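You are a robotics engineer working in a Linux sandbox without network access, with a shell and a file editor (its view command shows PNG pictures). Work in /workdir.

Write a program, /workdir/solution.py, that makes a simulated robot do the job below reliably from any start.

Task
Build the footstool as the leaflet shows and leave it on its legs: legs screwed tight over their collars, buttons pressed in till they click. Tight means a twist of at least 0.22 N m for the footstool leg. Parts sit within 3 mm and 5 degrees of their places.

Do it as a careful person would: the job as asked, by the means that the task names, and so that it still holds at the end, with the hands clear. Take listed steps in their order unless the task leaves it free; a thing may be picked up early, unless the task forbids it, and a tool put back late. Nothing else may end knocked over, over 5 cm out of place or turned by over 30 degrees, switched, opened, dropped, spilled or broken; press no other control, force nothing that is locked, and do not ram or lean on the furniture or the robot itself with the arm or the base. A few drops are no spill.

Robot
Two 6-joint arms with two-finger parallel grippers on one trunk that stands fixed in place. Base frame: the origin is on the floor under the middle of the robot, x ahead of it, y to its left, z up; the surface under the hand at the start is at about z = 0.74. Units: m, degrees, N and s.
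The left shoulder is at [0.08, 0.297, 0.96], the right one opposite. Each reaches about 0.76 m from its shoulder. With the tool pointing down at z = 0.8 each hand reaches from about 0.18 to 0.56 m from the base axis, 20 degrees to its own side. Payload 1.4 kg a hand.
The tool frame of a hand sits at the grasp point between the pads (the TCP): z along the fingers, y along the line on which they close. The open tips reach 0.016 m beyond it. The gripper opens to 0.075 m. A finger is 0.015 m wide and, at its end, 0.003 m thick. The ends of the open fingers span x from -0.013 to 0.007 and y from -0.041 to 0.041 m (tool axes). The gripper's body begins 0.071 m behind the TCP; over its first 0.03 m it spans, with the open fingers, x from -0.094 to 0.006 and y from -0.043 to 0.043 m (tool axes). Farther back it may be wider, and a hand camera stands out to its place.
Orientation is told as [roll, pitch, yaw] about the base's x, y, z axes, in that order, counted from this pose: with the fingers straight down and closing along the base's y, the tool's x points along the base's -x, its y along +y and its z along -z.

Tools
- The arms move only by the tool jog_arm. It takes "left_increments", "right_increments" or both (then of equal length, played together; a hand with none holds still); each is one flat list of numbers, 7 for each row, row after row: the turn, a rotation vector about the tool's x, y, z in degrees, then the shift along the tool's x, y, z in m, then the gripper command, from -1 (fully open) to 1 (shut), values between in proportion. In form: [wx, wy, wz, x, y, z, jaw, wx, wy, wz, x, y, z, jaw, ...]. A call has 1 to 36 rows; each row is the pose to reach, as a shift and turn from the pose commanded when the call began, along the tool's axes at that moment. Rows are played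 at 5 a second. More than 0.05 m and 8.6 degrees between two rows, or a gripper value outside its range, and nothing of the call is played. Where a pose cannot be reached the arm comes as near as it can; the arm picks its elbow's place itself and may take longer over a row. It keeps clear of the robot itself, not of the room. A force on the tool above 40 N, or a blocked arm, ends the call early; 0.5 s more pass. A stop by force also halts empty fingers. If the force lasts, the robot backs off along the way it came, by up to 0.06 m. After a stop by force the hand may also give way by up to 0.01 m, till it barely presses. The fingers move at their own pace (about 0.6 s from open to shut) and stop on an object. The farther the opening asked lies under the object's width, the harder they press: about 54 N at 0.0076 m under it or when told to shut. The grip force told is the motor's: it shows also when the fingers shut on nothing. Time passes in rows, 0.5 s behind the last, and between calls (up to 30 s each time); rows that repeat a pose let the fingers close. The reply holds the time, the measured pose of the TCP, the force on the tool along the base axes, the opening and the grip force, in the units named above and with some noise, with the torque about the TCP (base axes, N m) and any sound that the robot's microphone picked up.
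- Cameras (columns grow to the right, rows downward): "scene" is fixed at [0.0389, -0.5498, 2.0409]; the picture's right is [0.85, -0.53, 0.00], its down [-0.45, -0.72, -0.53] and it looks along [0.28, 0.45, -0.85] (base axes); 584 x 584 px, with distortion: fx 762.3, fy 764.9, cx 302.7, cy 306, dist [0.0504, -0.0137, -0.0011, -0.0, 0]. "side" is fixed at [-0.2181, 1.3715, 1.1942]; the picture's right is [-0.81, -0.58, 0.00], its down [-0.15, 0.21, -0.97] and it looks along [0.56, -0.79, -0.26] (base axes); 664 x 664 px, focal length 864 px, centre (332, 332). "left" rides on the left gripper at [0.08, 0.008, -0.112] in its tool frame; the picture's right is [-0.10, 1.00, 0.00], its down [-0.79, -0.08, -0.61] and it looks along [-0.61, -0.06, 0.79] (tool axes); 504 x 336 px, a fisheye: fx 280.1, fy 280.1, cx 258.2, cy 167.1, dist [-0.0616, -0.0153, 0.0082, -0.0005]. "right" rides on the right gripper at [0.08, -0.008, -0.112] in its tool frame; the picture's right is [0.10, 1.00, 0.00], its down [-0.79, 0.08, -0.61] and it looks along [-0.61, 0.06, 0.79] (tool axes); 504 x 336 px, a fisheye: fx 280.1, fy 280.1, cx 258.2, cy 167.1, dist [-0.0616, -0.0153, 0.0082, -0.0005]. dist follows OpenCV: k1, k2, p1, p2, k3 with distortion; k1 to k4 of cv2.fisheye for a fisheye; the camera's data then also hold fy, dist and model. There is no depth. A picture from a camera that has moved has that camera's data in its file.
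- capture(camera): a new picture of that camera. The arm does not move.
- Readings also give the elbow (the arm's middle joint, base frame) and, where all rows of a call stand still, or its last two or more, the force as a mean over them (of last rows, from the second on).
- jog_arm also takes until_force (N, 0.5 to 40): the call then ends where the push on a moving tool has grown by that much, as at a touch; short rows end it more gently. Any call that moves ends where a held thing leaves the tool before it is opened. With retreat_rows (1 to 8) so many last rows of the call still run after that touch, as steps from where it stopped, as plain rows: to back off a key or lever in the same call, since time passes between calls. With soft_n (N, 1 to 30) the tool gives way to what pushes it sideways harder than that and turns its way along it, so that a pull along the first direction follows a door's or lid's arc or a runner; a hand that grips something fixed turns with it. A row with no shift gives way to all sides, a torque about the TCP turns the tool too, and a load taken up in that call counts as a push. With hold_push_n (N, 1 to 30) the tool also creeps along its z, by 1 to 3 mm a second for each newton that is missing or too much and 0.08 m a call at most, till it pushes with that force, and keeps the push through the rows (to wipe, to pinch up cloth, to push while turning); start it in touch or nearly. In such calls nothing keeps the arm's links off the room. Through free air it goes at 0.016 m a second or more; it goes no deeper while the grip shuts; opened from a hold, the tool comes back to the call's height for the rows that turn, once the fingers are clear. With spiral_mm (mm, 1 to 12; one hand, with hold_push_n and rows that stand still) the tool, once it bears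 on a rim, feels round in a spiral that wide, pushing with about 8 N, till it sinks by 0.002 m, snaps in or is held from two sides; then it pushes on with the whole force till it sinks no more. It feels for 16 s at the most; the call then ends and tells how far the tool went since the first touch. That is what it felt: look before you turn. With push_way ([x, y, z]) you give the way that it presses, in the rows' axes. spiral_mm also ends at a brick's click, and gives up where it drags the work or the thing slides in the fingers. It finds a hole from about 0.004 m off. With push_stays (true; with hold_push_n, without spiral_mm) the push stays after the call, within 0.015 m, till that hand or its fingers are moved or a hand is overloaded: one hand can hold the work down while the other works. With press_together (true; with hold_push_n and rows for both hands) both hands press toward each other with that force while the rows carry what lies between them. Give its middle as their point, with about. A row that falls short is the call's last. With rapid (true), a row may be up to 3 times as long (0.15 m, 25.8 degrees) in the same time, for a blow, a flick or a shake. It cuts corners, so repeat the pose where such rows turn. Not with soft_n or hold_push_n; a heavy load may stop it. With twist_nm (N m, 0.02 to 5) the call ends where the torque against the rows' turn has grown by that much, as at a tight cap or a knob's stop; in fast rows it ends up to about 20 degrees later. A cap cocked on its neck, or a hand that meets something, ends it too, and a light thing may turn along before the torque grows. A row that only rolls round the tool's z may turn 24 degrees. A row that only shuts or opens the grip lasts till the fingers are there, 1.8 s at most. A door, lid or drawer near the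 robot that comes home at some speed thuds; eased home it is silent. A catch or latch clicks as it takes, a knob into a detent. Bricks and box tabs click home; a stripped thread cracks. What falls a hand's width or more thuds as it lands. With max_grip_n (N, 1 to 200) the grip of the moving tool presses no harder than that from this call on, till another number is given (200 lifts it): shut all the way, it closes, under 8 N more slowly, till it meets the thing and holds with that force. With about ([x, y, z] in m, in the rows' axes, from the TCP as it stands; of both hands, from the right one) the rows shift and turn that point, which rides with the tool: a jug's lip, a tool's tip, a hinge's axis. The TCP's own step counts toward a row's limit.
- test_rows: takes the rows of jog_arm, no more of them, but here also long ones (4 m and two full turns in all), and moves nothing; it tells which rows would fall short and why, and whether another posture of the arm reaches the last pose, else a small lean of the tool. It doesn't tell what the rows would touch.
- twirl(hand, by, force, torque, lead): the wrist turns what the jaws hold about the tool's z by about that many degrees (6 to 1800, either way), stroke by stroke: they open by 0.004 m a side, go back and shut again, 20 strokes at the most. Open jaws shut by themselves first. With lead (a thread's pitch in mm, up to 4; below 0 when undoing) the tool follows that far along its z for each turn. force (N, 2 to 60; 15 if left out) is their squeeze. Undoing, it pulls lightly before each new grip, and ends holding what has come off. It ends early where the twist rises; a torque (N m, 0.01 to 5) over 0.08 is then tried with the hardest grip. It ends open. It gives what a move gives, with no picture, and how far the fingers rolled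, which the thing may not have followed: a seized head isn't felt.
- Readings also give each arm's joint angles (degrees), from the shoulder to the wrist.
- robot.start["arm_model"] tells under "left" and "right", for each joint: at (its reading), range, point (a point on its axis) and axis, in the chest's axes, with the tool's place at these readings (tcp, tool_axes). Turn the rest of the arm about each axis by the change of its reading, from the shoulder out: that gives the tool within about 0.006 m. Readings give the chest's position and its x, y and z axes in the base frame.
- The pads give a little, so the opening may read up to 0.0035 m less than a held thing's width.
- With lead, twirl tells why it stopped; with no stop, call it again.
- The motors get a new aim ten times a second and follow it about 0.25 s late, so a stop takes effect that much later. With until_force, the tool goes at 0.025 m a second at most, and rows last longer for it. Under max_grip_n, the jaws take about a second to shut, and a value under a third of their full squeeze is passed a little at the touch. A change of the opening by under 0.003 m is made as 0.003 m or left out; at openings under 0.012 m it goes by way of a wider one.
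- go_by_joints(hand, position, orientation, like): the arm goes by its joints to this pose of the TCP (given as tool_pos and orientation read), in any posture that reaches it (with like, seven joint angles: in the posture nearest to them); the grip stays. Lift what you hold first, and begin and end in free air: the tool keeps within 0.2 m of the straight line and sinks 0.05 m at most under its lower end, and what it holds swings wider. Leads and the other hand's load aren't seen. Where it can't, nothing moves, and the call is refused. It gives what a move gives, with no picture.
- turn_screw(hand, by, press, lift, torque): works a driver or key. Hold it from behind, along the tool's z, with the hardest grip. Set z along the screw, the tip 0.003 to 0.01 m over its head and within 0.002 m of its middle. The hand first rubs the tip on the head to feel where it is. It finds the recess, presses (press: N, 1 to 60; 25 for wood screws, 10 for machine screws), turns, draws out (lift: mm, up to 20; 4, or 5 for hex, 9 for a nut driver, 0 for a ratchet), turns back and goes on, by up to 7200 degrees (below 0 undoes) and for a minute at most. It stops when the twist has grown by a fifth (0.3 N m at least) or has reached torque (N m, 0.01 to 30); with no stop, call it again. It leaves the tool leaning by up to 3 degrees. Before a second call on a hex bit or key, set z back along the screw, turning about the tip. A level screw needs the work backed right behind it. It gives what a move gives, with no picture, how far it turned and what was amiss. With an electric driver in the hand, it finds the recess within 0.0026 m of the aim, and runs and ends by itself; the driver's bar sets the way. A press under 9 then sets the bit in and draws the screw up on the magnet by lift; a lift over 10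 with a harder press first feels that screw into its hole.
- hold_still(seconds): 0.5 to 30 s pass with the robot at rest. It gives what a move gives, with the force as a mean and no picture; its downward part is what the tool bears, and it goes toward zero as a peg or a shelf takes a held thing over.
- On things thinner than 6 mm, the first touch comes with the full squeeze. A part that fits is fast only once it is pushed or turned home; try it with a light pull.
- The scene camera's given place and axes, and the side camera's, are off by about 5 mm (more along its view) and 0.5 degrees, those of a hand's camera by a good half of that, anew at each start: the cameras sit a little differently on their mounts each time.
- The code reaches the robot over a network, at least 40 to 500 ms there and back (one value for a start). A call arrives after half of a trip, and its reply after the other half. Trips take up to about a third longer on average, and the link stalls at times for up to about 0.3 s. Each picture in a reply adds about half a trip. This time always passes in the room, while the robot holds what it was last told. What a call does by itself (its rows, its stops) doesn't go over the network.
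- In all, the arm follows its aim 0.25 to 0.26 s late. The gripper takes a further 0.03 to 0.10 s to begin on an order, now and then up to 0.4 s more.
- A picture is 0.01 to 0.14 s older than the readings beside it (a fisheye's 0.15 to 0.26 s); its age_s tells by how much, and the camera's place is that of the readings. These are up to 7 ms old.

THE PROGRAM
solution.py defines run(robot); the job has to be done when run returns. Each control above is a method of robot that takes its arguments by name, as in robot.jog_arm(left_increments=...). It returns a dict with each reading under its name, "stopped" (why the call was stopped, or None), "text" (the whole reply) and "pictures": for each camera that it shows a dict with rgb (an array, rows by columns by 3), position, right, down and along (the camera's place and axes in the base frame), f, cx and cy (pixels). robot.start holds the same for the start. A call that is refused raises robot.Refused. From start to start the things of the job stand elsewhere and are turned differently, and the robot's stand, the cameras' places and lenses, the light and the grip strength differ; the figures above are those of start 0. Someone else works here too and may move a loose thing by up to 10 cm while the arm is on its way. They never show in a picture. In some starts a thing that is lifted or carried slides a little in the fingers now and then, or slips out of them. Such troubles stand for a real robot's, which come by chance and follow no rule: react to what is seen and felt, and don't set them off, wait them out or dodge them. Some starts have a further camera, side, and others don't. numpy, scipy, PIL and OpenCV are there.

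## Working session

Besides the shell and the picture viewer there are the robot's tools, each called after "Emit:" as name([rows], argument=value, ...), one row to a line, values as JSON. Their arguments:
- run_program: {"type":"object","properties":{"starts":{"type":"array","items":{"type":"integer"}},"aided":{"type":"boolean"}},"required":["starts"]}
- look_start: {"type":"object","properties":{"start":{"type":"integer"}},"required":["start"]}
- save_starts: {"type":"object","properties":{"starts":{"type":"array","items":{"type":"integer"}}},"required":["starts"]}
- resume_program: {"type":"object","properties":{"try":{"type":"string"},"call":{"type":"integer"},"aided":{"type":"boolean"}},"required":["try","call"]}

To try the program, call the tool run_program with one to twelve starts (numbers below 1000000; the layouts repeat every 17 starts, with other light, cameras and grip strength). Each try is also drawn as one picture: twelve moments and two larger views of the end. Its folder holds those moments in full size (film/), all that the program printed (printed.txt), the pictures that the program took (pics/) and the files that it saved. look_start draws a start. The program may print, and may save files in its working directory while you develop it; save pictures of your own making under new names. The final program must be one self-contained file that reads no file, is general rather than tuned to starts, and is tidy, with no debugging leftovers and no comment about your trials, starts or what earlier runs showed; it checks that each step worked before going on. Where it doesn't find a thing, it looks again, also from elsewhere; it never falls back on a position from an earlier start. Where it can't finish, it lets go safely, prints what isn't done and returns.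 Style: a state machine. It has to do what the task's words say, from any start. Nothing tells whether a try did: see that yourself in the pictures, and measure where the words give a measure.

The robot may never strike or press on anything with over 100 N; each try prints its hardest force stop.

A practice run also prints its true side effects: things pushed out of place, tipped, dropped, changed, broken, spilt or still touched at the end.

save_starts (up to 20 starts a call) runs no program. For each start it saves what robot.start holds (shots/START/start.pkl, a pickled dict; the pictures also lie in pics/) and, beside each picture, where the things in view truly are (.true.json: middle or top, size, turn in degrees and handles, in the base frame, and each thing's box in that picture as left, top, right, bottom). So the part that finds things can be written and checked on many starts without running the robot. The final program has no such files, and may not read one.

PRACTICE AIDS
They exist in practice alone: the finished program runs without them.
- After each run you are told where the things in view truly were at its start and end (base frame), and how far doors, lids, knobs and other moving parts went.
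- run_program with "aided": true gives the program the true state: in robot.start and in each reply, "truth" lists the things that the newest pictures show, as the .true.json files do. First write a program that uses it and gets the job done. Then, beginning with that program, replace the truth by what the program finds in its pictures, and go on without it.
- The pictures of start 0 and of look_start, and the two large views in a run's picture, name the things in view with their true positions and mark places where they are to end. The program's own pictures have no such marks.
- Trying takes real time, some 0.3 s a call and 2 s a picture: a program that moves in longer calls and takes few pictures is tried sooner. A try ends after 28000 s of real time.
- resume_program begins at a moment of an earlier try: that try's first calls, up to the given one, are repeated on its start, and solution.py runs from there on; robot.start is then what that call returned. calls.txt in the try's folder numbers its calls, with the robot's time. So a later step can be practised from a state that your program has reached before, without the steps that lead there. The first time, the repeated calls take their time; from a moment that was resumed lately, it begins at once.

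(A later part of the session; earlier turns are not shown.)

```bash
cd /workdir && cat dev/src/50_plan.py dev/src/55_scout.py dev/src/65_screw.py dev/src/90_job.py
```

```text
# ---------------------------------------------------------------- keeping clear

# Balls that fill the robot's parts, in mm: x, y, z, radius. A finger's y counts from its inner face.
FINGER_BALLS = np.array([
    [-5.5, 1.7, -14.4, 1.7], [0, 1.7, -14.4, 1.7], [5.5, 1.7, -14.4, 1.7], [-5, 2.5, -4, 2.5], [3, 2.5, -4, 2.5],
    [11, 2.5, -4, 2.5], [-4, 3.3, 5, 3.3], [7, 3.3, 5, 3.3], [18, 3.3, 5, 3.3], [-3, 4.5, 16, 4.5],
    [11, 4.5, 16, 4.5], [25, 4.5, 16, 4.5], [0, 7, 29, 7], [15, 7, 29, 7], [30, 7, 29, 7],
    [3, 10, 44, 10], [21, 10, 44, 10], [40, 10, 46, 10], [4, 13, 61, 13], [27, 13, 62, 13],
    [50, 13, 63, 13], [70, 10, 66, 10], [87, 7, 69, 7]]) * MM
HAND_BALLS = np.vstack([
    np.c_[grid([8, 44, 80], [-30, 0, 30], [86]), np.full(9, 17)],
    [[44, 0, 120, 38], [44, 0, 166, 42], [-5, 0, 128, 12], [-28, 0, 126, 10], [-50, 0, 124, 10],
     [-70, 0, 122, 12], [-87, 8, 120, 19], [-87, -8, 120, 19]]]) * MM
LINK_BALLS = (
    (1, np.array([[0, 0, z, 50] for z in (70, 135, 200, 264)]) * MM),
    (2, np.array([[x, 0, 60, 42] for x in (20, 65, 110, 155, 200, 245)]) * MM),
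    (3, np.array([[62, 0, -74, 40], [40, 0, -30, 35]]) * MM))
PLATFORM = Shape("platform", None, [block([-0.3, 0.135], both(0.43), [0.7, 0.895])], [np.zeros((0, 10))])
FAR = 0.06


def arm_balls(arm, postures, opening):
    """Middles of the balls that fill the arm, for each posture, and their radii; fingers first."""
    T, places, _, links = chain(arm.side, postures)
    finger = FINGER_BALLS + [0, opening / 2, 0, 0]
    groups = [(T[:, :3, :3], T[:, :3, 3], np.vstack([finger, finger * [1, -1, 1, 1], HAND_BALLS]))]
    groups += [(links[:, j], places[:, j], balls) for j, balls in LINK_BALLS]
    middles = [balls[:, :3] @ R.transpose(0, 2, 1) + p[:, None] for R, p, balls in groups]
    return carry(arm.errors.stand(), np.hstack(middles)), np.concatenate([g[2][:, 3] for g in groups])


def room_around(middles, radii, bodies):
    """For each set of balls, how near it comes to any of the bodies; FAR at most."""
    room = np.full(middles.shape[:2], FAR)
    radii = np.broadcast_to(radii, room.shape)
    low, high = middles.min(1) - radii.max() - FAR, middles.max(1) + radii.max() + FAR
    for shape, T in bodies:
        corners = carry(T, shape.corners)
        least, most = corners.min(0), corners.max(0)
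        sets = np.flatnonzero(np.all((low < most) & (high > least), 1))
        if len(sets):
            apart = np.maximum(least - middles[sets], middles[sets] - most).max(-1) - radii[sets]
            i, j = np.nonzero(apart < room[sets])
            i = sets[i]
            room[i, j] = np.minimum(room[i, j], shape.distance(carry(inv(T), middles[i, j])) - radii[i, j])
    return room.min(1)


class Space:
    """The room that one arm has, with everything else standing still."""

    def __init__(self, world, arm, but=(), alone=False):
        self.arm, self.other = arm, None
        self.bodies = world.bodies(*but, *world.family(arm)) + world.fixtures
        if not alone:
            other = next(a for a in world.arms if a is not arm)
            self.other = arm_balls(other, other.posture[None], other.opening)
        self.load = np.vstack([np.zeros((0, 3))] + [carry(inv(arm.pose) @ part.pose, part.shape.skin)
                                                    for part in world.family(arm)])

    def room(self, postures, opening, load=True):
        """How near the arm, and what it carries, comes to anything in each posture."""
        reached = self.arm.room(postures) > 1.5 * DEG
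        room = np.full(len(postures), -1.0)
        if reached.any():
            middles, radii = arm_balls(self.arm, postures[reached], opening)
            if load and len(self.load):
                T = self.arm.hand_at(postures[reached])
                middles = np.hstack([middles, self.load @ T[:, :3, :3].transpose(0, 2, 1) + T[:, None, :3, 3]])
                radii = np.r_[radii, np.zeros(len(self.load))]
            apart = middles[..., 2] - TABLE
            if self.other:
                between = cdist(middles.reshape(-1, 3), self.other[0][0]) - self.other[1] - 0.015
                apart = np.minimum(apart, between.min(1).reshape(apart.shape))
            room[reached] = np.minimum(room_around(middles, radii, self.bodies), (apart - radii).min(1))
        return room

    def passable(self, a, b, opening, ends):
        """Whether the way by the joints keeps its distance; less is asked near the route's ends."""
        postures = np.linspace(a, b, int(np.abs(b - a) @ [0.5, 0.4, 0.3, 0.2, 0.15, 0.1] / 0.02) + 3)
        places = forward(self.arm.side, postures)[:, :3, 3]
        asked = np.min([np.minimum(0.022, room - 3 * MM + 0.15 * norm(places - place))
                        for place, room in ends], 0)
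        return np.all(self.room(postures, opening) >= asked)

    def route(self, goal, opening):
        """Postures that lead to the goal without touching anything."""
        arm, start = self.arm, self.arm.posture
        zero = arm.errors.values[Errors.ZERO]
        start = np.clip(start, JOINT_LOW + zero + 2 * DEG, JOINT_HIGH + zero - 2 * DEG)
        pair = np.array([start, goal])
        if arm.room(goal) <= 1.5 * DEG:
            raise Trouble(f"the {arm.side} arm cannot reach its goal")
        ends = list(zip(forward(arm.side, pair)[:, :3, 3], self.room(pair, opening)))
        if self.passable(start, goal, opening, ends):
            return [goal]
        dice = np.random.default_rng(0)
        nodes = start + dice.choice([0, 0, 0.25, 0.5, 0.75, 1, 1], (500, 1)) * (goal - start)
        nodes += dice.uniform(0.1, 1, (500, 1)) * dice.normal([0, -12, -15, 0, 0, 0], [20, 20, 20, 25, 10, 20], (500, 6)) * DEG
        nodes = np.vstack([pair, nodes[self.room(nodes, opening) > 0.026][:120]])
        places = forward(arm.side, nodes)[:, :3, 3] * [1, 1, 1.6]
        lengths = cdist(places, places) + 0.12 * cdist(nodes, nodes) + 0.03
        tested = set()
        for _ in range(500):
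            before = dijkstra(lengths, indices=0, return_predecessors=True)[1]
            way = [1]
            while way[0] > 0:
                way.insert(0, before[way[0]])
            if way[0] < 0:
                break
            for a, b in zip(way, way[1:]):
                if (a, b) not in tested and not self.passable(nodes[a], nodes[b], opening, ends):
                    lengths[a, b] = lengths[b, a] = 0
                    break
                tested.add((a, b))
            else:
                return list(nodes[way[1:]])
        raise Trouble(f"the {arm.side} arm finds no free way")


# ---------------------------------------------------------------- looking around

# Hand poses from which the whole table is seen: x, y, z, roll, pitch, yaw.
LOOKOUTS = {
    "right": [(0.32, -0.12, 0.97, 0, 0, 15), (0.42, -0.02, 0.95, -10, -5, 80), (0.5, -0.16, 0.96, 8, -25, 15),
              (0.42, -0.1, 0.96, 14, 5, -65), (0.4, -0.33, 0.97, 6, -3, -90), (0.25, -0.35, 0.98, 5, 8, 0),
              (0.42, -0.45, 0.96, -12, 5, 75), (0.49, -0.27, 0.95, -22, 0, 90)],
    "left": [(0.32, 0.08, 0.97, 0, 0, -25), (0.4, 0, 0.95, 8, 0, -85), (0.49, 0.1, 0.96, -8, -25, -35),
             (0.41, 0.36, 0.98, 12, 8, -95), (0.25, 0.33, 0.98, -5, 8, -5), (0.43, 0.16, 0.96, -14, 5, 70),
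             (0.4, 0.46, 0.98, -8, -5, 85), (0.28, 0.58, 0.98, 12, 0, 10)]}
PARKED = {side: np.array([70 * sign, -10, 22, -20, 0, 0]) * DEG for side, sign in SIDE.items()}
ALL_ROUND = rz(np.arange(0, 360, 15) * DEG)
NUDGED = np.r_[MM, MM, 0, 0, 0, 0.5 * DEG]
SLID = np.r_[[MM] * 3, [2 * DEG] * 3]


def lookouts(arm):
    return [pose(row[:3], Rotation.from_euler("xyz", row[3:], degrees=True).as_matrix())
            for row in LOOKOUTS[arm.side]]


def stiff(arm, T):
    """A cost for hand poses near the joints' limits; infinite out of reach."""
    room = arm.room(arm.reach(T))
    return np.where(room > 2.5 * DEG, 1.5 * np.exp(-np.abs(room) / (12 * DEG)), np.inf)


class Scout:
    """Moves the hands about and keeps the world up to date with what their cameras show."""

    def __init__(self, robot):
        self.arms = [Arm(robot, side) for side in LOOKOUTS]
        self.world = World(self.arms)
        self.dice = np.random.default_rng(0)
        self.last_known = []

    def survey(self):
        """Look over the table from well above it; learn the arms' errors and find the parts."""
        world, views = self.world, []
        self.arms[1].swing(PARKED[self.arms[1].side], jaw=OPEN)
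        for arm in self.arms:
            own = []
            for T in lookouts(arm):
                arm.swing(inverse(arm.side, T), jaw=OPEN)
                own.append(arm.look())
            arm.swing(PARKED[arm.side])
            find_mount(arm, own)
            world.enter(arm.errors)
            views += own
        calibrate(world.belief, views)
        search = Search(world, views)
        search.find_table()
        for shapes in ((FRAME, RACK), (FRAME, RACK, PAD, SLAT, LEG)):
            search.find(*shapes, least=0.62)
            for view in views:
                world.observe(view)
        search.find_fixtures()
        search.find_all()

    def look(self, arm, *wanted):
        """Take a picture. Tells whether it shows the wanted parts, if need be a little off their places."""
        world = self.world
        self.view = arm.look()
        before = arm.pose  # DEV
        for holder in self.arms:
            if holder.held:
                world.doubt(holder.held, 0.25 * SLID)
        seen = world.observe(self.view)
        for part in wanted:
            if part in self.view.missed:
                world.doubt(part, 5 * (NUDGED if part.bearer is None else SLID))
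                seen += [part] * world.match(self.view, part)
        log_view(self, arm, before)  # DEV
        return all(part in seen for part in wanted)

    def park(self, arm):
        if norm(arm.posture - PARKED[arm.side]) > 12 * DEG:
            self.go(arm, PARKED[arm.side])

    def go(self, arm, posture, opening=None, **options):
        width = max(arm.opening, opening or 0)
        try:
            route = Space(self.world, arm).route(posture, width)
        except Trouble:
            self.rise(arm, 0.05)
            route = Space(self.world, arm).route(posture, width)
        arm.swing(*route, jaw=opening, **options)

    def travel(self, arm, T, opening=None, **options):
        """Take a hand to a pose by a free way; the other arm, if idle, gets out of the way first."""
        for other in self.arms:
            if other is not arm and not other.held:
                self.park(other)
        self.go(arm, arm.reach(T), opening, **options)

    def rise(self, arm, by):
        """Draw the hand off by whichever straight way, up or back, leaves it the most room."""
        start, space = arm.pose, Space(self.world, arm)
        inward = unit((ROOT[arm.side] - start[:3, 3]) * [1, 1, 0])
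        ways = unit(np.array([Z, Z + start[:3, 2], start[:3, 2], Z + inward]))
        rooms = [space.room(arm.reach(shifted(start, np.linspace(0.2, 1, 5)[:, None] * by * way)), arm.opening)
                 for way in ways]
        best = np.argmax([room.min() + 0.2 * room.mean() - 0.5 * MM * i for i, room in enumerate(rooms)])
        arm.glide(shifted(start, by * ways[best]))

    def vantage(self, point, distance, earlier=()):
        """A hand and a free pose from which its camera sees a point, unlike the earlier poses."""
        R = np.vstack([ALL_ROUND @ ry(pitch * DEG) for pitch in (10, -10, -30, -45, -60)])
        T = pose(point + distance * R[:, :, 2], R)
        costs = 1.5 * lean(T) ** 2 + 0.2 * self.dice.random(len(T))
        for other in earlier:
            costs += 2 * ramp(norm((T - other) @ [-0.08, 0, 0.112, 1]), 0.16, 0)
        options = []
        for arm in (arm for arm in self.arms if not arm.held):
            postures = arm.reach(T)
            free = Space(self.world, arm, alone=not any(a.held for a in self.arms)).room(postures, OPEN) > 0.03
            total = np.where(free, costs + stiff(arm, T) + 0.25 * norm(postures - arm.posture), np.inf)
            options.append((total.min(), arm, T[total.argmin()]))
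        cost, arm, T = min(options, key=lambda option: option[0])
        if not np.isfinite(cost):
            raise Trouble(f"no hand can look at {np.round(point, 2)}")
        return arm, T

    def lose(self, part):
        print("lost sight of the", part)
        self.last_known.append(part.place * [1, 1, 0] + TABLE * Z)
        self.world.remove(part)

    def search_poses(self):
        """Where to look from: round the places where things were lost, then over the whole table."""
        for point in self.last_known[::-1]:
            earlier = []
            for _ in range(3):
                arm, T = self.vantage(point, 0.22, earlier)
                earlier.append(T)
                yield arm, T
        for arm in self.arms:
            for T in lookouts(arm):
                T = moved(T, self.dice.normal(0, 1, 6) * [0.02, 0.03, 0, 0.05, 0.05, 0.1])
                if Space(self.world, arm, alone=True).room(arm.reach(T[None]), OPEN)[0] > 0.03:
                    yield arm, T

    def search(self, *shapes):
        """Look until no part of these shapes is missing, or there is nowhere left to look from."""
        views = []
        for arm, T in self.search_poses():
            self.travel(arm, T, OPEN)
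            self.look(arm)
            views.append(self.view)
            if len(views) > 1:
                Search(self.world, views[-5:]).find_all()
            if not any(map(self.world.missing, shapes)):
                break
        self.last_known = []


# ---------------------------------------------------------------- screwing a leg on

class Screwing:
    """Turns a leg down its bolt in strokes, with a grip so light that it slips at the end, then tightens it."""

    OPENING, LIGHT_GRIP, THREAD, TIGHT = 0.044, 11, 1400 * DEG, 0.34

    def __init__(self, handler, leg):
        self.handler, self.world, self.leg = handler, handler.world, leg
        self.idle = []
        options = []
        yaws = np.arange(-180, 181, 5) * DEG
        for self.arm in handler.arms:
            space = Space(self.world, self.arm, [leg], alone=True)
            for self.pitch in np.array([0, -10, -18, -26, -34, -42, -50, -58]) * DEG:
                postures = self.arm.reach(self.hand(yaws))
                free = (space.room(postures, self.OPENING) > 0.012) & (self.arm.room(postures) > 7 * DEG)
                free &= np.isfinite(stiff(self.arm, shifted(self.hand(yaws), 0.01 * Z)))
                for run in np.split(np.arange(len(yaws)), np.flatnonzero(~free)):
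                    run = yaws[run[free[run]]]
                    if len(run) > 5:
                        merit = min(run[-1] - run[0], 200 * DEG) + 0.5 * self.pitch
                        options.append((merit, self.arm, self.pitch, run[-1], run[0]))
        if not options:
            raise Trouble(f"no hand can turn the {leg}")
        _, self.arm, self.pitch, self.first, self.last = max(options, key=lambda option: option[0])

    def hand(self, yaw):
        R = rz(yaw) @ ry(self.pitch)
        return pose(carry(self.leg.pose, 0.038 * Z) - R @ NIP, R)

    def sweep(self, start, end, **options):
        count = int(abs(end - start) / (15 * DEG)) + 2
        steps = np.minimum(1, np.minimum(np.arange(count) + 1, np.arange(count)[::-1] + 0.7) / 2)
        postures = self.arm.reach(self.hand(start + (end - start) * np.cumsum(steps) / steps.sum()))
        if self.arm.room(postures).min() < 0:
            raise Trouble(f"the {self.leg} has moved out of reach")
        self.arm.follow(postures, rapid=True, **options)

    def shut(self, squeeze):
        self.arm.grip(0, max_grip_n=squeeze)
        if not 0.022 < self.arm.opening < 0.034:
            raise Trouble(f"the fingers missed the {self.leg}")

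    def twist(self):
        arm = self.arm
        return (arm.torque + cross(arm.pose[:3, 3] - self.leg.place, arm.force))[2]

    def watch(self):
        self.world.doubt(self.leg.bearer, NUDGED)
        self.world.doubt(self.leg, np.eye(6)[2] * MM)
        if not self.handler.look(self.arm, self.leg.bearer, self.leg) and not self.handler.look(self.arm, self.leg):
            raise Trouble(f"the {self.leg} is not seen on its bolt")

    def run(self):
        arm, middle, turned = self.arm, (self.first + self.last) / 2, 0.0
        print("screw", arm.side, self.pitch / DEG, self.first / DEG, self.last / DEG)  # DEV
        self.handler.travel(arm, shifted(self.hand(middle), 0.045 * Z), self.OPENING)
        self.watch()
        arm.glide(self.hand(middle))
        yaw = middle
        while not self.leg.fast:
            if turned > 2.2 * self.THREAD:
                raise Trouble(f"the {self.leg} turns without getting tight")
            self.sweep(yaw, self.first)
            m1 = arm.miss(self.hand(self.first)) / MM  # DEV
            arm.settle(self.hand(self.first), 4 * MM)
            self.shut(self.LIGHT_GRIP)
            self.sweep(self.first, self.last, free=False)
            turned, yaw = turned + self.first - self.last, self.last
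            self.idle.append(self.twist())
            print("stroke %.0f twist %.2f" % (turned / DEG, self.twist()), m1, arm.miss(self.hand(self.last)) / MM, arm.force, arm.opening)  # DEV
            arm.grip(self.OPENING)
            if self.idle[-1] > np.median(self.idle[:4]) + 0.09 or turned > 1.25 * self.THREAD:
                self.sweep(yaw, middle + 12 * DEG)
                yaw = self.tighten(middle + 12 * DEG)
        self.handler.rise(arm, 0.045)

    def tighten(self, yaw):
        """Turn on in small steps with the hardest grip, bearing down so that the frame stays."""
        arm, frame = self.arm, self.leg.bearer
        self.watch()
        print("leg height", self.leg.local[2, 3] / MM + 85.5)  # DEV
        arm.glide(self.hand(yaw - 4 * DEG))
        yaw, unloaded, before = yaw - 4 * DEG, self.twist(), frame.pose
        self.shut(200)
        arm.burden_at = NIP
        twists = []
        while len(twists) < 8 and not self.leg.fast:
            yaw -= 3 * DEG
            arm.glide(self.hand(yaw), 0.004, burden=6 * Z, free=False)
            twists.append(self.twist() - unloaded)
            self.leg.fast = len(twists) > 2 and min(twists[-2:]) > self.TIGHT
        arm.follow([arm.posture], burden=np.zeros(3), free=False, rest=0)
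        arm.grip(self.OPENING)
        self.world.doubt(frame, 4 * NUDGED)
        self.watch()
        print("tighten", round(unloaded, 2), np.array(twists), "frame", gap(before, frame.pose) / U6, "leg height", self.leg.local[2, 3] / MM + 85.5)  # DEV
        return yaw


# ---------------------------------------------------------------- the job

SEATS = {COLLAR: pose(BOLTS - 0.004 * Z, rx(np.pi)),
         LEG: pose(BOLTS - 0.073 * Z, rx(np.pi)),
         SLAT: pose(grid(both(NOTCH_X), [0], [NOTCH_FLOOR + 0.0055])),
         PAD: pose([(FRAME_HALF + 0.0235) * Z]),
         BUTTON: pose(PAD.holes + 0.007 * Z)}
SEATED = np.r_[[0.6 * MM] * 3, [0.6 * DEG] * 3]


class Job(Handler):
    """The state machine. Each state does one step, checks it, and names the state that comes next."""

    PATIENCE = 8

    def run(self, state="survey"):
        setbacks = 0
        while state != "done":
            checkpoint(self, state)  # DEV
            try:
                if setbacks:
                    self.recover()
                if state != "survey":
                    self.take_stock()
                state, setbacks = getattr(self, "state_" + state)(), 0
            except (Trouble, self.arms[0].robot.Refused) as trouble:
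                print(f"{state}: {trouble}")
                setbacks += 1
                if setbacks > self.PATIENCE:
                    return

    @property
    def frame(self):
        return self.world.of(FRAME)[0]

    def loose(self, shape):
        """The parts of a shape that are still to be fitted; they are searched for if none is known."""
        if all(part.bearer for part in self.world.of(shape)):
            self.search(shape)
        parts = [part for part in self.world.of(shape) if part.bearer is None]
        if not parts:
            raise Trouble(f"no further {shape.name} is to be seen")
        return parts

    def fitted(self, shape):
        return [part for part in self.world.of(shape) if isinstance(part.bearer, Part)]

    def open_seat(self, shape, bearer):
        """The farthest seat for this shape that is still empty."""
        empty = [seat for seat in SEATS[shape]
                 if all(norm(part.local[:3, 3] - seat[:3, 3]) > 0.02 for part in self.fitted(shape))]
        return max(empty, default=None,
                   key=lambda seat: min(norm((bearer.pose @ seat)[:3, 3] - root) for root in ROOT.values()))

    def recover(self):
        """Empty the hands and draw them off."""
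        for arm in self.arms:
            part = arm.held
            if part and arm.opening < 0.012:
                arm.held, arm.burden = None, np.zeros(3)
                self.lose(part)
            elif part:
                part.mishaps += 1
                self.rise(arm, 0.02)
                for spot in self.free_spots(part, [arm]):
                    try:
                        self.best_turn(arm, spot)
                    except Trouble:
                        continue
                    self.put_down(arm, spot)
                    break
            if Space(self.world, arm).room(arm.posture[None], arm.opening)[0] < 0.015:
                arm.follow([arm.posture], burden=np.zeros(3), free=False, rest=0)
                arm.grip(max(arm.jaw, arm.opening + 0.01))
                self.rise(arm, 0.05)

    def take_stock(self):
        """Find again whatever has not been where it was expected."""
        for part in [part for part in self.world.parts if part.misses > 1 and part.bearer is None]:
            if part.shape is not FRAME:
                self.lose(part)
        if self.last_known:
            self.search(*KIT)

    def state_survey(self):
        self.survey()
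        self.loose(FRAME)
        return "collars"

    def state_collars(self):
        frame = self.frame
        seat = self.open_seat(COLLAR, frame)
        if seat is None:
            return "legs"
        collars = self.loose(COLLAR)
        for button in self.world.of(BUTTON):
            if any(norm((button.place - collar.place)[:2]) < 0.036 for collar in collars):
                if self.put_aside(button, [obstacle(cone(-1, 1, 0.22, 0.22, frame.place))]):
                    return "collars"
        arm = self.fetch(collars, frame.pose @ seat)
        self.release(arm, frame, self.insert(arm, frame, seat, BOLT_LENGTH, 0.012), SEATED)
        return "collars"

    def state_legs(self):
        frame = self.frame
        for leg in self.fitted(LEG):
            if not leg.fast:
                Screwing(self, leg).run()
                return "legs"
        seat = self.open_seat(LEG, frame)
        if seat is None:
            return "turn_over"
        arm = self.fetch(self.loose(LEG), frame.pose @ seat)
        self.release(arm, frame, shifted(self.insert(arm, frame, seat, 0.012, 0.008), 4.5 * MM * Z), SEATED)
        return "legs"

    def state_turn_over(self):
        return "done"


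def run(robot):
    Job(robot).run()
```

```bash
cd /workdir && cat dev/src/60_handle.py dev/t_dev.py dev/build.sh dev/m.py dev/cfg.py
```

```text
# ---------------------------------------------------------------- taking hold and letting go

class Grasps:
    """Ways to hold a part: hand poses in its frame, a row for each tilt, a column for each like turn."""

    def __init__(self, turns, width, squeeze, mass, lift):
        self.turns, self.width, self.squeeze, self.mass, self.lift = pose(R=turns), width, squeeze, mass, lift
        self.opening = width + 0.014
        self.poses, self.costs = np.zeros((0, len(turns), 4, 4)), np.zeros(0)

    def add(self, level, pitches, by_tips=False, short=0.0, cost=0.0):
        """Nip at a level, or with the fingers' lowest corner on it, tilted about the closing line."""
        for pitch in np.array(pitches) * DEG:
            rise = by_tips * 0.007 * (np.cos(pitch) + abs(np.sin(pitch)))
            T = pose((level + rise) * Z - ry(pitch) @ (NIP - short * Z), ry(pitch))
            self.poses = np.vstack([self.poses, [self.turns @ T]])
            self.costs = np.r_[self.costs, cost + pitch ** 2 + max(pitch, 0)]
        return self


PITCHES = (40, 30, 20, 10, 0, -10, -20, -28, -35, -40, -44, -48, -52)
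GRASPS = {
    COLLAR: Grasps(ALL_ROUND, 0.042, 30, 0.05, 0.035).add(-0.0027, PITCHES, by_tips=True),
    BUTTON: Grasps(ALL_ROUND, 0.026, 25, 0.005, 0.035).add(-0.005, PITCHES + (-56,), by_tips=True),
    LEG: Grasps(ALL_ROUND, 0.028, 45, 0.07, 0.05).add(0.04, PITCHES + (-60, -68, -75))
    .add(0.05, (-80, -86), cost=1).add(0.05, (-86,), short=0.004, cost=3),
    SLAT: Grasps(rz(np.array([0, np.pi])), 0.04, 40, 0.04, 0.04).add(-0.0035, PITCHES, by_tips=True)}
IN_HAND = np.r_[1.5 * MM, 0.7 * MM, 1.5 * MM, 1.2 * DEG, 3 * DEG, 1.2 * DEG]
RELAY_COST = 1.5


def cramped(space, T, grasps):
    """A cost for hand poses near the joints' limits or other things on the way down; infinite if barred."""
    arm, flat = space.arm, T.reshape(-1, 4, 4)
    costs = stiff(arm, flat) + stiff(arm, shifted(flat, grasps.lift * Z)) + 20 * flat[:, 2, 1] ** 2
    for up in (4 * MM, grasps.lift):
        some = np.isfinite(costs)
        room = space.room(arm.reach(shifted(flat[some], up * Z)), grasps.opening, load=False)
        costs[some] += np.where(room > 1.5 * MM, 4 * ramp(room, 5 * MM, 0), np.inf)
    return costs.reshape(T.shape[:-2])


class Move(NamedTuple):
    """A part is taken by a hand with a grasp; if it has to be passed on, it is put down at a stop."""
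    cost: float
    part: Part = None
    arm: Arm = None
    grasp: np.ndarray = None
    stop: np.ndarray = None


def cheapest(moves):
    return min(moves, key=lambda move: move.cost, default=Move(np.inf))


class Handler(Scout):
    """Picks parts up, passes them from hand to hand by way of the table, and puts them in place."""

    def holds(self, part, T):
        """For each arm, the cost of each grasp of the part, were it at this pose."""
        grasps = GRASPS[part.shape]
        return {arm: grasps.costs[:, None] / 2
                + cramped(Space(self.world, arm, [part], alone=True), T @ grasps.poses, grasps)
                for arm in self.arms}

    def link(self, part, start, end):
        """The best move between two poses, given the costs of the grasps at each."""
        moves = []
        for arm in self.arms:
            costs = start[arm] + end[arm].min(1)[:, None]
            costs = costs + part.mishaps * self.dice.uniform(0.5, 1.5, costs.shape)
            best = np.unravel_index(costs.argmin(), costs.shape)
            moves.append(Move(costs[best], part, arm, GRASPS[part.shape].poses[best]))
        return cheapest(moves)

    def free_spots(self, part, arms, shunned=()):
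        """Poses in which the part could stand on the table, the roomiest and handiest for these arms first."""
        world = self.world
        spots = CHART[::5, ::5].reshape(-1, 3) + 0.008 * Z
        spots = spots[world.table.distance(spots) < -0.035]
        size = norm(part.shape.corners[:, :2]).max()
        costs = 0.5 * norm(spots - part.place) + ramp(world.table.distance(spots), -0.09, -0.035)
        for shape, T in [*world.bodies(part), *world.fixtures, *shunned]:
            height = carry(T, shape.corners)[:, 2].max() - TABLE
            room = prism(carry(T, shape.corners), 0, 2).distance(spots) - size
            costs += np.where(room > 0.016, 1.5 * ramp(room, 0.045 + 0.4 * min(height, 0.15), 0.01), np.inf)
        for arm in arms:
            out = norm((spots - ROOT[arm.side])[:, :2])
            costs += np.where(out < 0.67, 3 * ramp(out, 0.42, 0.67) ** 2 + 2 * ramp(out, 0.28, 0.18), np.inf)
        for _ in range(30):
            if not np.isfinite(costs.min()):
                return
            spot = spots[costs.argmin()]
            costs[norm(spots - spot) < 0.04] = np.inf
            yield pose([*spot[:2], TABLE - part.shape.corners[:, 2].min()], rz(heading(part.pose)))

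    def plan(self, part, goal):
        """The next move that takes the part toward a pose, directly if that can be done."""
        start, end = self.holds(part, part.pose), self.holds(part, goal)
        moves = [self.link(part, start, end)]
        giver, taker = (min(self.arms, key=lambda arm: costs[arm].min()) for costs in (start, end))
        if moves[0].cost > start[giver].min() + end[taker].min() + RELAY_COST + 1 + part.mishaps:
            for stop in self.free_spots(part, {giver, taker}):
                between = self.holds(part, stop)
                first, second = self.link(part, start, between), self.link(part, between, end)
                if np.isfinite(first.cost + second.cost):
                    moves.append(first._replace(cost=first.cost + second.cost + RELAY_COST, stop=stop))
                if len(moves) > 3:
                    break
        return cheapest(moves)

    def fetch(self, parts, goal):
        """Get one of these parts into a hand that can take it to the goal. Gives that arm."""
        for _ in range(4):
            parts = sorted(parts, key=lambda part: norm(part.place - goal[:3, 3]) + 0.2 * part.mishaps)
            move = Move(np.inf)
            for part in parts:
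                move = cheapest([move, self.plan(part, goal)])
                if move.cost < 7:
                    break
            if not np.isfinite(move.cost):
                self.make_room(parts[0])
                continue
            print("fetch", move.part, move.arm.side, "cost %.1f" % move.cost, "pitch %.0f" % (lean(move.grasp) / DEG), move.stop is not None and move.stop[:3, 3])  # DEV
            self.pick(move)
            if move.stop is None:
                return move.arm
            self.put_down(move.arm, move.stop)
            parts = [move.part]
        raise Trouble(f"no hand can bring the {parts[0]} to its place")

    def make_room(self, part):
        """Move the nearest loose neighbour away from a part that the fingers cannot get at."""
        part.mishaps += 1
        loose = [other for other in self.world.parts
                 if other is not part and other.bearer is None and other.shape in GRASPS]
        for other in sorted(loose, key=lambda other: norm((other.place - part.place)[:2]) - other.shape.radius):
            if norm(other.place - part.place) < 0.2 and self.put_aside(other, [obstacle(cone(-1, 1, 0.1, 0.1, part.place))]):
                return
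        raise Trouble(f"no hand can get at the {part}")

    def put_aside(self, part, shunned):
        """Move a part to a free spot outside the shunned bodies. Tells whether that could be done."""
        start = self.holds(part, part.pose)
        arm = min(self.arms, key=lambda arm: start[arm].min())
        if np.isfinite(start[arm].min()):
            for stop in self.free_spots(part, [arm], shunned):
                move = self.link(part, start, self.holds(part, stop))
                if np.isfinite(move.cost):
                    print("aside", move.part, move.arm.side, "cost %.1f" % move.cost, stop[:3, 3])  # DEV
                    self.pick(move)
                    self.put_down(move.arm, stop)
                    return True
        return False

    def pick(self, move):
        """Look at the part from just above it, go down, shut the fingers on it and lift it."""
        world, arm, part, grasps = self.world, move.arm, move.part, GRASPS[move.part.shape]
        part.mishaps += 1
        self.travel(arm, shifted(part.pose @ move.grasp, grasps.lift * Z), grasps.opening)
        if not self.look(arm, part):
            self.lose(part)
            raise Trouble(f"the {part} is no longer there")
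        T = part.pose @ move.grasp
        arm.glide(shifted(T, (grasps.lift - 0.022) * Z))
        arm.nudge(NIP, carry(T, NIP), 1.5 * MM)
        arm.glide(shifted(arm.pose, arm.miss(T) * Z), free=False)
        if norm(arm.miss(T) @ T[:3, :3] * [1, 0.5, 1]) > 2 * MM:
            arm.glide(T, free=False)
        print("grasp miss", arm.miss(T) / MM)  # DEV
        arm.grip(0, max_grip_n=grasps.squeeze)
        print("grip", arm.opening, arm.reply[arm.side + "_grip_force"])  # DEV
        if abs(arm.opening - grasps.width + 1.5 * MM) > 4 * MM:
            world.doubt(part, 4 * NUDGED)
            raise Trouble(f"the fingers missed the {part}")
        aside = (inv(arm.pose) @ T)[1, 3] * arm.pose[:3, 1]
        world.put(part, arm, shifted(part.pose, -aside), np.zeros(6))
        world.belief.forget(part, IN_HAND)
        arm.held, arm.burden_at = part, part.local[:3, 3]
        arm.glide(shifted(arm.pose, 0.035 * Z), burden=-9.81 * grasps.mass * Z)
        self.check_hold(arm)
        part.mishaps -= 1

    def check_hold(self, arm, *also):
        if not self.look(arm, arm.held, *also) and not self.look(arm, arm.held, *also):
            raise Trouble(f"the {arm.held} or its place is not seen as expected")

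    def best_turn(self, arm, T):
        """Of the poses in which the held part looks as at this one, the one that the hand reaches best."""
        part, grasps = arm.held, GRASPS[arm.held.shape]
        hands = T @ grasps.turns @ inv(part.local)
        costs = cramped(Space(self.world, arm, alone=True), hands, grasps)
        costs += 0.1 * np.nan_to_num(np.abs(arm.reach(hands) - arm.posture)[:, 5])
        if not np.isfinite(costs.min()):
            raise Trouble(f"as it sits in the hand, the {part} cannot be brought to {np.round(T[:3, 3], 3)}")
        return T @ grasps.turns[costs.argmin()]

    def put_down(self, arm, T):
        """Stand the held part on the table."""
        part, T = arm.held, self.best_turn(arm, T)
        self.travel(arm, shifted(T, 0.03 * Z) @ inv(part.local))
        self.look(arm, part)
        arm.glide(shifted(T, 0.008 * Z) @ inv(part.local))
        self.lower(arm, part.place[2] - T[2, 3] + MM)
        if part.place[2] - T[2, 3] > 1.5 * MM:
            self.lower(arm, part.place[2] - T[2, 3] + MM)
        print("put down", (part.place - T[:3, 3]) / MM, "lean %.1f" % (lean(part.pose) / DEG))  # DEV
        self.release(arm, None, shifted(T, (part.place - T[:3, 3]) * [1, 1, 0]), RESTING)

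    def hover(self, arm, bearer, seat, height):
        """Bring the held part's lowest point exactly over its seat, going by what the camera shows."""
        part = arm.held
        self.travel(arm, shifted(bearer.pose @ seat, (height + 0.016) * Z) @ inv(part.local))
        self.check_hold(arm, bearer)
        T = shifted(bearer.pose @ seat, height * Z) @ inv(part.local)
        arm.glide(T, 0.006)
        arm.settle(T, point=carry(part.local, part.shape.foot))
        self.check_hold(arm, bearer)
        print("in hand", part.local[:3, 3] / MM, "lean %.1f" % (lean(part.pose) / DEG))  # DEV
        arm.nudge(carry(part.local, part.shape.foot), carry(bearer.pose @ seat, part.shape.foot))

    def lower(self, arm, by):
        arm.glide(shifted(arm.pose, -by * Z), 0.003, free=False)

    def wiggle(self, arm, radius):
        """Rub the held part round in a spiral while it bears on the rim that it has met."""
        angle = np.arange(1, 25) * 45 * DEG
        ways = rz(angle)[:, :, 0] * np.linspace(0.3, 1, 24)[:, None] * radius
        down = arm.line(arm.pose, shifted(arm.pose, -6 * MM * Z), 1)[0]
        foot = carry(arm.held.local, arm.held.shape.foot)
        arm.follow([*(down + arm.wrist_turn(foot, ways)), down], free=False)

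    def insert(self, arm, bearer, seat, rim, caught):
        """Lower the held part past a rim this high over its seat, till it is caught at least."""
        part = arm.held
        seat = inv(bearer.pose) @ self.best_turn(arm, bearer.pose @ seat)

        def height():
            return part.place[2] - (bearer.pose @ seat)[2, 3]

        for radius in (2.5 * MM, 3.5 * MM, 4.5 * MM):
            self.hover(arm, bearer, seat, rim + 4 * MM)
            self.lower(arm, height())
            print("lowered", gap(bearer.pose @ seat, part.pose) / U6, arm.force)  # DEV
            if height() > caught:
                self.wiggle(arm, radius)
                self.lower(arm, height())
                print("wiggled", gap(bearer.pose @ seat, part.pose) / U6, arm.force)  # DEV
            self.world.doubt(self.world.of(FRAME)[0], 0.5 * NUDGED)
            if height() < caught:
                return bearer.pose @ seat
            arm.glide(shifted(arm.pose, 0.015 * Z))
        raise Trouble(f"the {part} does not go in")

    def release(self, arm, bearer, T, spread):
        """Open the fingers and draw them off; the part stays at this pose, give or take."""
        part, arm.held = arm.held, None
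        arm.follow([arm.posture], burden=np.zeros(3), free=False, rest=0)
        self.world.put(part, bearer, T, spread)
        arm.grip(arm.opening + 0.014)
        self.rise(arm, GRASPS[part.shape].lift)
        if not self.look(arm, part):
            self.lose(part)
            raise Trouble(f"the {part} did not stay where it was put")


# ---- DEV helpers
import pickle, time, glob, builtins, traceback
np.set_printoptions(precision=2,suppress=True,linewidth=190)
U6=np.repeat([MM,DEG],3)
LOG=open('log.txt','w')
def print(*a,**k):
    builtins.print(*a,file=LOG,flush=True)
class Rec:
    def __init__(s,r,n=0): s.r=r; s.n=n; s.start=r.start; s.Refused=r.Refused; s.truth=r.start.get('truth'); s.t=r.start.get('time',0)
    def __getattr__(s,n):
        def f(**k):
            s.n+=1
            x=getattr(s.r,n)(**k); s.truth=x.get('truth',s.truth); s.t=x.get('time',s.t); return x
        return f
def dump(obj,path):
    names={id(v):k for k,v in globals().items() if (isinstance(v,type) and v.__module__==__name__) or isinstance(v,(Shape,np.ndarray))}
    class P(pickle.Pickler):
        def persistent_id(s,o): return 'ROBOT' if isinstance(o,Rec) else names.get(id(o))
    with open(path,'wb') as f: P(f,4).dump(obj)
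def load(path,robot=None):
    class U(pickle.Unpickler):
        def persistent_load(s,k): return robot if k=='ROBOT' else globals()[k]
    return U(open(path,'rb')).load()
class Halt(Exception): pass
CFG=dict(until=None,limit=1e9)
def checkpoint(job,state):
    r=job.arms[0].robot; r.hold_still(seconds=.5); v=job.__dict__.pop('view',None)
    dump((job,state),'state_%d_%.1f.pkl'%(r.n,r.t)); job.view=v
    print('=== %s call %d t %.0f cpu %.0f'%(state,r.n,r.t,time.process_time()))
    CFG['last']=(state,r.n,r.t)
    if state==CFG['until'] or time.time()-CFG['t0']>CFG['limit']: raise Halt
def log_view(job,a,before):
    v=job.view; n=a.robot.n
    print(' see',n,a.side[0],gap(before,a.pose)[:3]/MM,' '.join('%s%s:%.2f/%.0f'%('' if t.ok else '!',p.shape.name.split()[-1][:3],t.match,getattr(t,'surprise',-1)) for p,t in v.traces.items() if not t.ok or t.surprise>25 or p is a.held))
    z=2; im=cv2.resize(np.clip(v.rgb*min(2.2,200/np.percentile(v.rgb,97)),0,255).astype(np.uint8),None,fx=z,fy=z,interpolation=cv2.INTER_CUBIC)
    for p,t in v.traces.items():
        if len(t.points):
            for u in v.project(carry(p.pose,t.points)): cv2.circle(im,tuple(np.round(((u+.5)*z-.5)*16).astype(int)),10,(0,255,0) if t.ok else (255,0,0),-1,cv2.LINE_AA,4)
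    cv2.imwrite('o%03d.jpg'%n,im[...,::-1],[cv2.IMWRITE_JPEG_QUALITY,90])
def begin(robot):
    CFG['t0']=time.time(); exec(open('/workdir/dev/cfg.py').read(),CFG)
    if not robot.start.get('time'): return Job(Rec(robot)),'survey'
    F=[f for r in CFG['runs'] for f in glob.glob('/workdir/runs/%s*/state_*.pkl'%r)]
    F=[f for f in F if abs(float(f[:-4].split('_')[-1])-robot.start['time'])<3]
    def off(f): return abs(float(f[:-4].split('_')[-1])-robot.start['time'])*.001+sum(norm(np.subtract(a.reply[a.side+'_tool_pos'],robot.start[a.side+'_tool_pos'])) for a in load(f)[0].arms)
    f=min(F,key=off); builtins.print('resumed',f,'%.4f'%off(f))
    return load(f,Rec(robot,int(f.split('_')[-2])))
def run(robot):
    job,state=begin(robot)
    try: globals().get('experiment',lambda j,s:j.run(s))(job,state)
    except Halt: pass
    except Exception: print(traceback.format_exc()); builtins.print(traceback.format_exc()[-600:])
    builtins.print('ended',CFG.get('last'),'t',job.arms[0].robot.t,'real %.0f cpu %.0f'%(time.time()-CFG['t0'],time.process_time()))
#!/bin/bash
cd /workdir/dev; cat src/*.py > lib.py; cat lib.py "$@" > ../solution.py; python -m pyflakes ../solution.py 2>/dev/null; cd ..; python -c "import solution"
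import sys,cv2,numpy as np
# m.py dir cols scale n1 n2 ... (overlay numbers or file names)
d=sys.argv[1]; cols=int(sys.argv[2]); z=float(sys.argv[3])
ims=[cv2.imread(f'/workdir/runs/{d}/'+('o%03d.jpg'%int(n) if n.isdigit() else n)) for n in sys.argv[4:]]
h,w=ims[0].shape[:2]
ims=[cv2.resize(i,(int(w*z),int(h*z)),interpolation=cv2.INTER_AREA if z<1 else cv2.INTER_CUBIC) for i in ims]
while len(ims)%cols: ims.append(ims[0]*0)
cv2.imwrite('/workdir/view/a.png',np.vstack([np.hstack(ims[i:i+cols]) for i in range(0,len(ims),cols)]))
runs=[]; until='turn_over'; limit=500
```

View /workdir/start0/pics/000_scene.png

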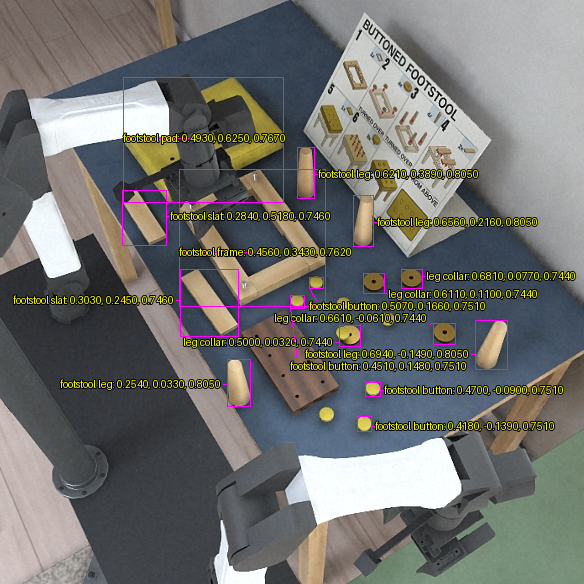

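```bash
cd /workdir && ls runs | tail -20 && ls runs/015_start9 | head -80 | tr '\n' ' ' && cat runs/015_start9/log.txt | sed -n 20,140p | cut -c1-200; cat dev/off.py | head -60; df -h . | tail -1
```

```text
005_start14
005_start16
005_start2
005_start3
005_start6
005_start7
005_start8
006_start4
006_start9
007_start9
008_start9
009_start9
010_start9
011_start9
012_start9
013_start9
014_start9
015_start14
015_start3
015_start9
calls.txt film film.png log.txt o041.jpg o047.jpg o049.jpg o052.jpg o061.jpg o064.jpg o071.jpg o073.jpg o076.jpg o083.jpg o086.jpg o088.jpg o091.jpg o096.jpg o098.jpg o100.jpg o112.jpg o115.jpg o123.jpg o125.jpg o132.jpg o138.jpg o140.jpg o142.jpg o144.jpg o151.jpg o153.jpg o160.jpg o169.jpg o176.jpg o178.jpg o180.jpg o188.jpg o190.jpg o197.jpg pics printed.txt solution.py state_113_240.6.pkl state_128_271.9.pkl state_163_346.6.pkl state_166_351.0.pkl state_198_412.1.pkl state_1_1.2.pkl state_39_97.6.pkl state_62_137.5.pkl state_84_177.6.pkl   find collar tilt 0 [ 659.41 -153.59  744.01] match 0.96
  find collar tilt 0 [565.06 255.24 743.97] match 0.96
  find collar tilt 0 [ 482.96 -272.68  744.07] match 0.96
=== collars call 39 t 98 cpu 9
fetch collar at [0.565, 0.255, 0.744] left cost 0.2 pitch 20 False
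 see 41 l [-0.37 -0.54 -0.42] 
  nudge [ -0.23  -2.69 -12.4 ]
  nudge [ -1.1   -0.47 -12.08]
grasp miss [-0.45 -0.57  0.38]
grip 0.0399 26.2
 see 47 l [0.   1.21 0.03] col:1.00/1
 see 49 l [-0.09 -0.66 -1.17] col:1.00/0
 see 52 l [ 0.5   0.4  -0.37] col:0.92/0
in hand [ -1.96   0.4  -13.74] lean 0.3
  nudge [ -0.22  -0.98 -23.79]
  nudge [  0.81  -0.18 -22.41]
  nudge [  0.8   -0.54 -22.1 ]
  nudge [ -0.92   0.59 -22.28]
  nudge [ -0.04  -0.17 -22.02]
lowered [-0.02 -0.39  0.36 -0.39 -0.27  0.1 ] [0.7 0.3 1.8]
 see 61 l [ 0.37 -0.22  0.62] 
=== collars call 62 t 138 cpu 10
fetch collar at [0.52, -0.105, 0.744] left cost 0.7 pitch 40 False
 see 64 l [-0.26 -0.82 -0.34] !but:0.53/-1
  nudge [  2.48   1.76 -11.58]
  nudge [  0.22   0.41 -12.44]
grasp miss [-0.84 -2.27  0.51]
grip 0.0409 26.2
 see 71 l [ 0.07 -0.17 -0.33] !but:0.53/-1 col:0.69/19
 see 73 l [-0.55  1.45  0.47] col:0.66/1
 see 76 l [-0.3   0.47 -0.15] col:0.69/0
in hand [ -9.8    0.41 -17.49] lean 0.2
  nudge [ -0.71  -0.05 -23.62]
  nudge [  0.4   -0.06 -23.13]
  nudge [  0.35  -0.05 -23.11]
lowered [-0.71 -0.03 -0.37  0.15  0.24  0.01] [-0.8  0.8  0.9]
 see 83 l [0.09 0.03 0.08] 
=== collars call 84 t 178 cpu 12
lost sight of the button at [0.537, -0.016, 0.758]
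 see 86 l [-1.51 -1.52 -0.05] 
 see 88 l [0.22 0.16 0.15] 
  find button tilt 0 [538.18 -17.76 758.  ] match 0.87
fetch collar at [0.484, -0.273, 0.744] right cost 0.2 pitch 20 False
 see 91 r [ 3.13  0.61 -0.48] 
  nudge [ -0.91   1.11 -13.56]
grasp miss [ 0.08  1.19 -0.38]
grip 0.0397 26.2
 see 96 r [-0.09 -0.06 -1.22] col:0.56/4
 see 98 r [-0.32 -0.95 -0.32] col:0.63/10
 see 100 r [ 0.86 -0.25  0.59] col:0.84/25
in hand [ -6.94  -0.13 -16.5 ] lean 2.0
  nudge [  0.96   1.93 -24.64]
  nudge [  0.37   1.38 -24.95]
  nudge [ -0.95  -1.11 -24.82]
  nudge [  0.05  -0.54 -24.92]
  nudge [ -0.4    0.57 -24.76]
lowered [-1.3  -3.64 18.77  0.76 -1.49  0.48] [ 0.4  1.2 10.9]
wiggled [-2.08 -2.9  -0.06  0.82 -1.19  0.4 ] [0.  0.1 3. ]
 see 112 r [-0.48  0.31  0.31] 
=== collars call 113 t 241 cpu 15
fetch collar at [0.658, -0.153, 0.744] right cost 2.5 pitch 35 [ 0.23 -0.06  0.74]
 see 115 r [-0.26 -0.01  0.38] 
  nudge [ -3.88   1.2  -18.23]
  nudge [ -3.78  -0.48 -18.38]
  nudge [ -1.26  -0.38 -17.15]
grasp miss [ 1.37  1.11 -1.1 ]
grip 0.0397 26.9
 see 123 r [ 0.15 -0.3  -0.11] col:1.00/2
 see 125 r [-2.18 -1.85 -0.46] !but:0.48/-1 col:0.92/2
STOP ['time: 270.5', "right hand out of reach, approached as far as the arm can: row 4 (row 4: the arm would meet the robot's body; short by 0.004 m and 1.0 degrees)", "right joints allow a turn about
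collars: the right arm was stopped: out of reach
=== collars call 128 t 272 cpu 17
 see 132 r [0.96 0.23 0.74] !rac:0.88/-1 !but:0.53/-1 !but:0.42/-1 col:1.00/1
put down [-2.17 -1.11  1.45] lean 0.4
 see 138 r [-0.2   0.57 -0.21] !rac:0.93/-1
lost sight of the button rack at [0.32, -0.106, 0.749]
 see 140 r [-0.63 -0.7  -1.  ] 
 see 142 r [ 0.48 -0.02 -0.13] 
  find button rack tilt 0 [ 322.21 -105.04  748.81] match 0.88
fetch collar at [0.5, -0.314, 0.744] right cost 3.1 pitch 0 [ 0.23 -0.07  0.74]
 see 144 r [0.33 0.26 0.38] 
  nudge [ -3.84   0.27 -16.83]
  nudge [ -0.33   0.61 -16.65]
grasp miss [-1.36  1.65 -1.58]
grip 0.0409 26.0
 see 151 r [0.04 0.38 0.16] col:0.83/7
 see 153 r [ 0.39 -0.95 -0.02] col:0.86/2
put down [1.01 1.73 2.98] lean 0.2
 see 160 r [0.73 0.93 0.37] 
fetch collar at [0.232, -0.074, 0.744] left cost 0.8 pitch 10 False
STOP ['time: 345.2', "left hand out of reach, approached as far as the arm can: row 32 (row 32: the arm would meet the robot's body; short by 0.021 m and 4.0 degrees)", "left joints allow a turn about
collars: the left arm was stopped: out of reach
=== collars call 163 t 347 cpu 21
fetch collar at [0.232, -0.074, 0.744] left cost 1.3 pitch 0 False
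STOP ['time: 349.5', "left hand out of reach, approached as far as the arm can: row 3 (row 3: the arm would meet the robot's body; short by 0.003 m and 4.0 degrees)", "left joints allow a turn about t
collars: the left arm was stopped: out of reach
=== collars call 166 t 351 cpu 21
fetch collar at [0.232, -0.074, 0.744] left cost 2.2 pitch 0 False
 see 169 l [-0.66  0.81 -0.07] 
  nudge [  0.14  -3.01 -11.05]
  nudge [  0.63  -2.37 -10.81]
  nudge [  0.22   0.53 -10.47]
grasp miss [ 0.19  0.4  -0.18]
grip 0.0409 25.6
 see 176 l [ 0.18 -0.35  0.09] col:1.00/1
 see 178 l [-0.89  0.07  0.73] col:1.00/1
 see 180 l [-0.03 -0.1   0.1 ] col:1.00/0
in hand [  1.47   0.11 -13.34] lean 0.3
  nudge [  0.79   0.33 -23.93]
  nudge [  1.35   0.12 -23.47]
  nudge [ -0.12   0.09 -22.71]
lowered [-1.39 -0.39 18.11 -0.21 -0.08  0.08] [-1.2  0.5 15.8]
wiggled [-1.75  0.2  18.02 -0.13 -0.03  0.16] [-0.6 -0.6 16.9]
 see 188 l [0.82 0.38 0.15] col:1.00/0
 see 190 l [-0.89 -0.13 -0.25] col:1.00/0
in hand [  1.48   0.15 -13.3 ] lean 0.1
  nudge [  0.96  -0.   -22.58]
  nudge [ -0.11   0.49 -22.18]
  nudge [ -0.08   0.29 -22.01]
lowered [ 0.35 -0.01  1.45  0.09  0.09  0.01] [-0.3 -0.1  2. ]
 see 197 l [0.7  0.19 0.23] 
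import sys,pickle,glob,time; sys.path.insert(0,'/workdir/dev')
from lib import *
import lib
np.set_printoptions(precision=2,suppress=True,linewidth=170)
def load_survey(d):
    vs,mounts,start=pickle.load(open(d+'/survey.pkl','rb'))
    class R: pass
    r=R(); r.start=start
    arms={s:Arm(r,s) for s in SIDE}; views=[]
    for x in vs:
        a=arms[x['side']]; a.q,a.slack=x['posture'][:2]; a.opening=x['opening']
        p=dict(start['pictures'][x['side']]); p['rgb']=x['rgb']
        views.append(View(p,a))
    return arms,views,start['truth']
def show(ims,name='a',cols=2,z=1):
    ims=[cv2.resize(np.clip(i,0,255).astype(np.uint8),None,fx=z,fy=z,interpolation=cv2.INTER_CUBIC) for i in ims]
    while len(ims)%cols: ims.append(ims[0]*0)
    cv2.imwrite(f'/workdir/view/{name}.png',np.vstack([np.hstack(ims[i:i+cols]) for i in range(0,len(ims),cols)])[...,::-1])
def truth_pose(t):
    n=t['name'].split()[-1]; x,y,z=t['centre']; R=rz(t['yaw']*DEG); top=t['foot_top_z'][1]
    if n=='frame': return FRAME,pose([x,y,TABLE+FRAME.corners[:,2].max()],R@rx(np.pi))
    if n=='slat': return SLAT,pose([x,y,TABLE-SLAT.corners[:,2].min()],R)
    if n=='pad': return PAD,pose([x,y,top-PAD.corners[:,2].max()],R)
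    if n=='collar': return COLLAR,pose([x,y,.744])
    if n=='leg': return LEG,pose([x,y,.805])
    if n=='button': return BUTTON,pose([x,y,top-BUTTON.corners[:,2].max()])
def prepared(k,run='005'):
    arms,views,truth=load_survey(f'/workdir/runs/{run}_start{k}')
    for s,a in arms.items(): find_mount(a,[v for v in views if v.arm is a])
    w=World(list(arms.values())); [w.enter(a.errors) for a in w.arms]; views=views[8:]+views[:8]; marks=calibrate(w.belief,views)
    return w,views,truth,marks
def overlay(v,z=3,box=None,gain=None):
    g=gain or min(2.2,200/np.percentile(v.rgb,97))
    im=cv2.resize(np.clip(v.rgb*g,0,255).astype(np.uint8),None,fx=z,fy=z,interpolation=cv2.INTER_CUBIC)
    for p,t in v.traces.items():
        if not len(t.points): continue
        for u,c in zip(v.project(carry(p.pose,t.points)),t.contour):
            cv2.circle(im,tuple(np.round(((u+.5)*z-.5)*16).astype(int)),14,((0,255,0) if c else (0,160,255)) if t.ok else (255,0,0),-1,cv2.LINE_AA,4)
        for u in v.project(carry(p.pose,t.holes)): cv2.circle(im,tuple(np.round(((u+.5)*z-.5)*16).astype(int)),20,(255,0,255),-1,cv2.LINE_AA,4)
    if box is not None: im=im[box[1]*z:box[3]*z,box[0]*z:box[2]*z]
    return im
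def detected(k):
    import io,contextlib
    w,views,truth,marks=prepared(k)
    with contextlib.redirect_stdout(io.StringIO()):
        s=Search(w,views); s.find_table(); s.find(FRAME,RACK,least=.6); [w.observe(v) for v in views]; s.find(FRAME,RACK,PAD,SLAT,LEG); s.find_fixtures(); s.find_all()
    for v in views: w.observe(v)
    return w,views,truth
def crops(views,p,n=3,half=40,z=4):
    out=[]
    for v in sorted(views,key=lambda v:norm(v.pose[:3,3]-p)+9*(not v.free(v.project(p[None]),20)[0]))[:n]:
        u=v.project(p).astype(int); im=np.pad(overlay(v,z),((half*z,)*2,(half*z,)*2,(0,0)))
        out.append(im[u[1]*z:(u[1]+2*half)*z,u[0]*z:(u[0]+2*half)*z])
    return out
def gauge(A,B):
    A,B=np.array(A)[:,:2]@[1,1j],np.array(B)[:,:2]@[1,1j]; a,b=A-A.mean(),B-B.mean(); k=(a*b.conj()).sum()/(abs(b)**2).sum(); r=abs(a-k*b)/MM
    return 'shift %5.1f %5.1f rot %5.2f scale %5.2f%% rms %.1f max %.1f'%((A-B).mean().real/MM,(A-B).mean().imag/MM,np.angle(k)/DEG,100*(abs(k)-1),np.sqrt((r**2).mean()),r.max())
def compare(w,truth):
    A=[];B=[]
    for x in truth:
/dev/vda        252G  2.4G   79G   3% /
```

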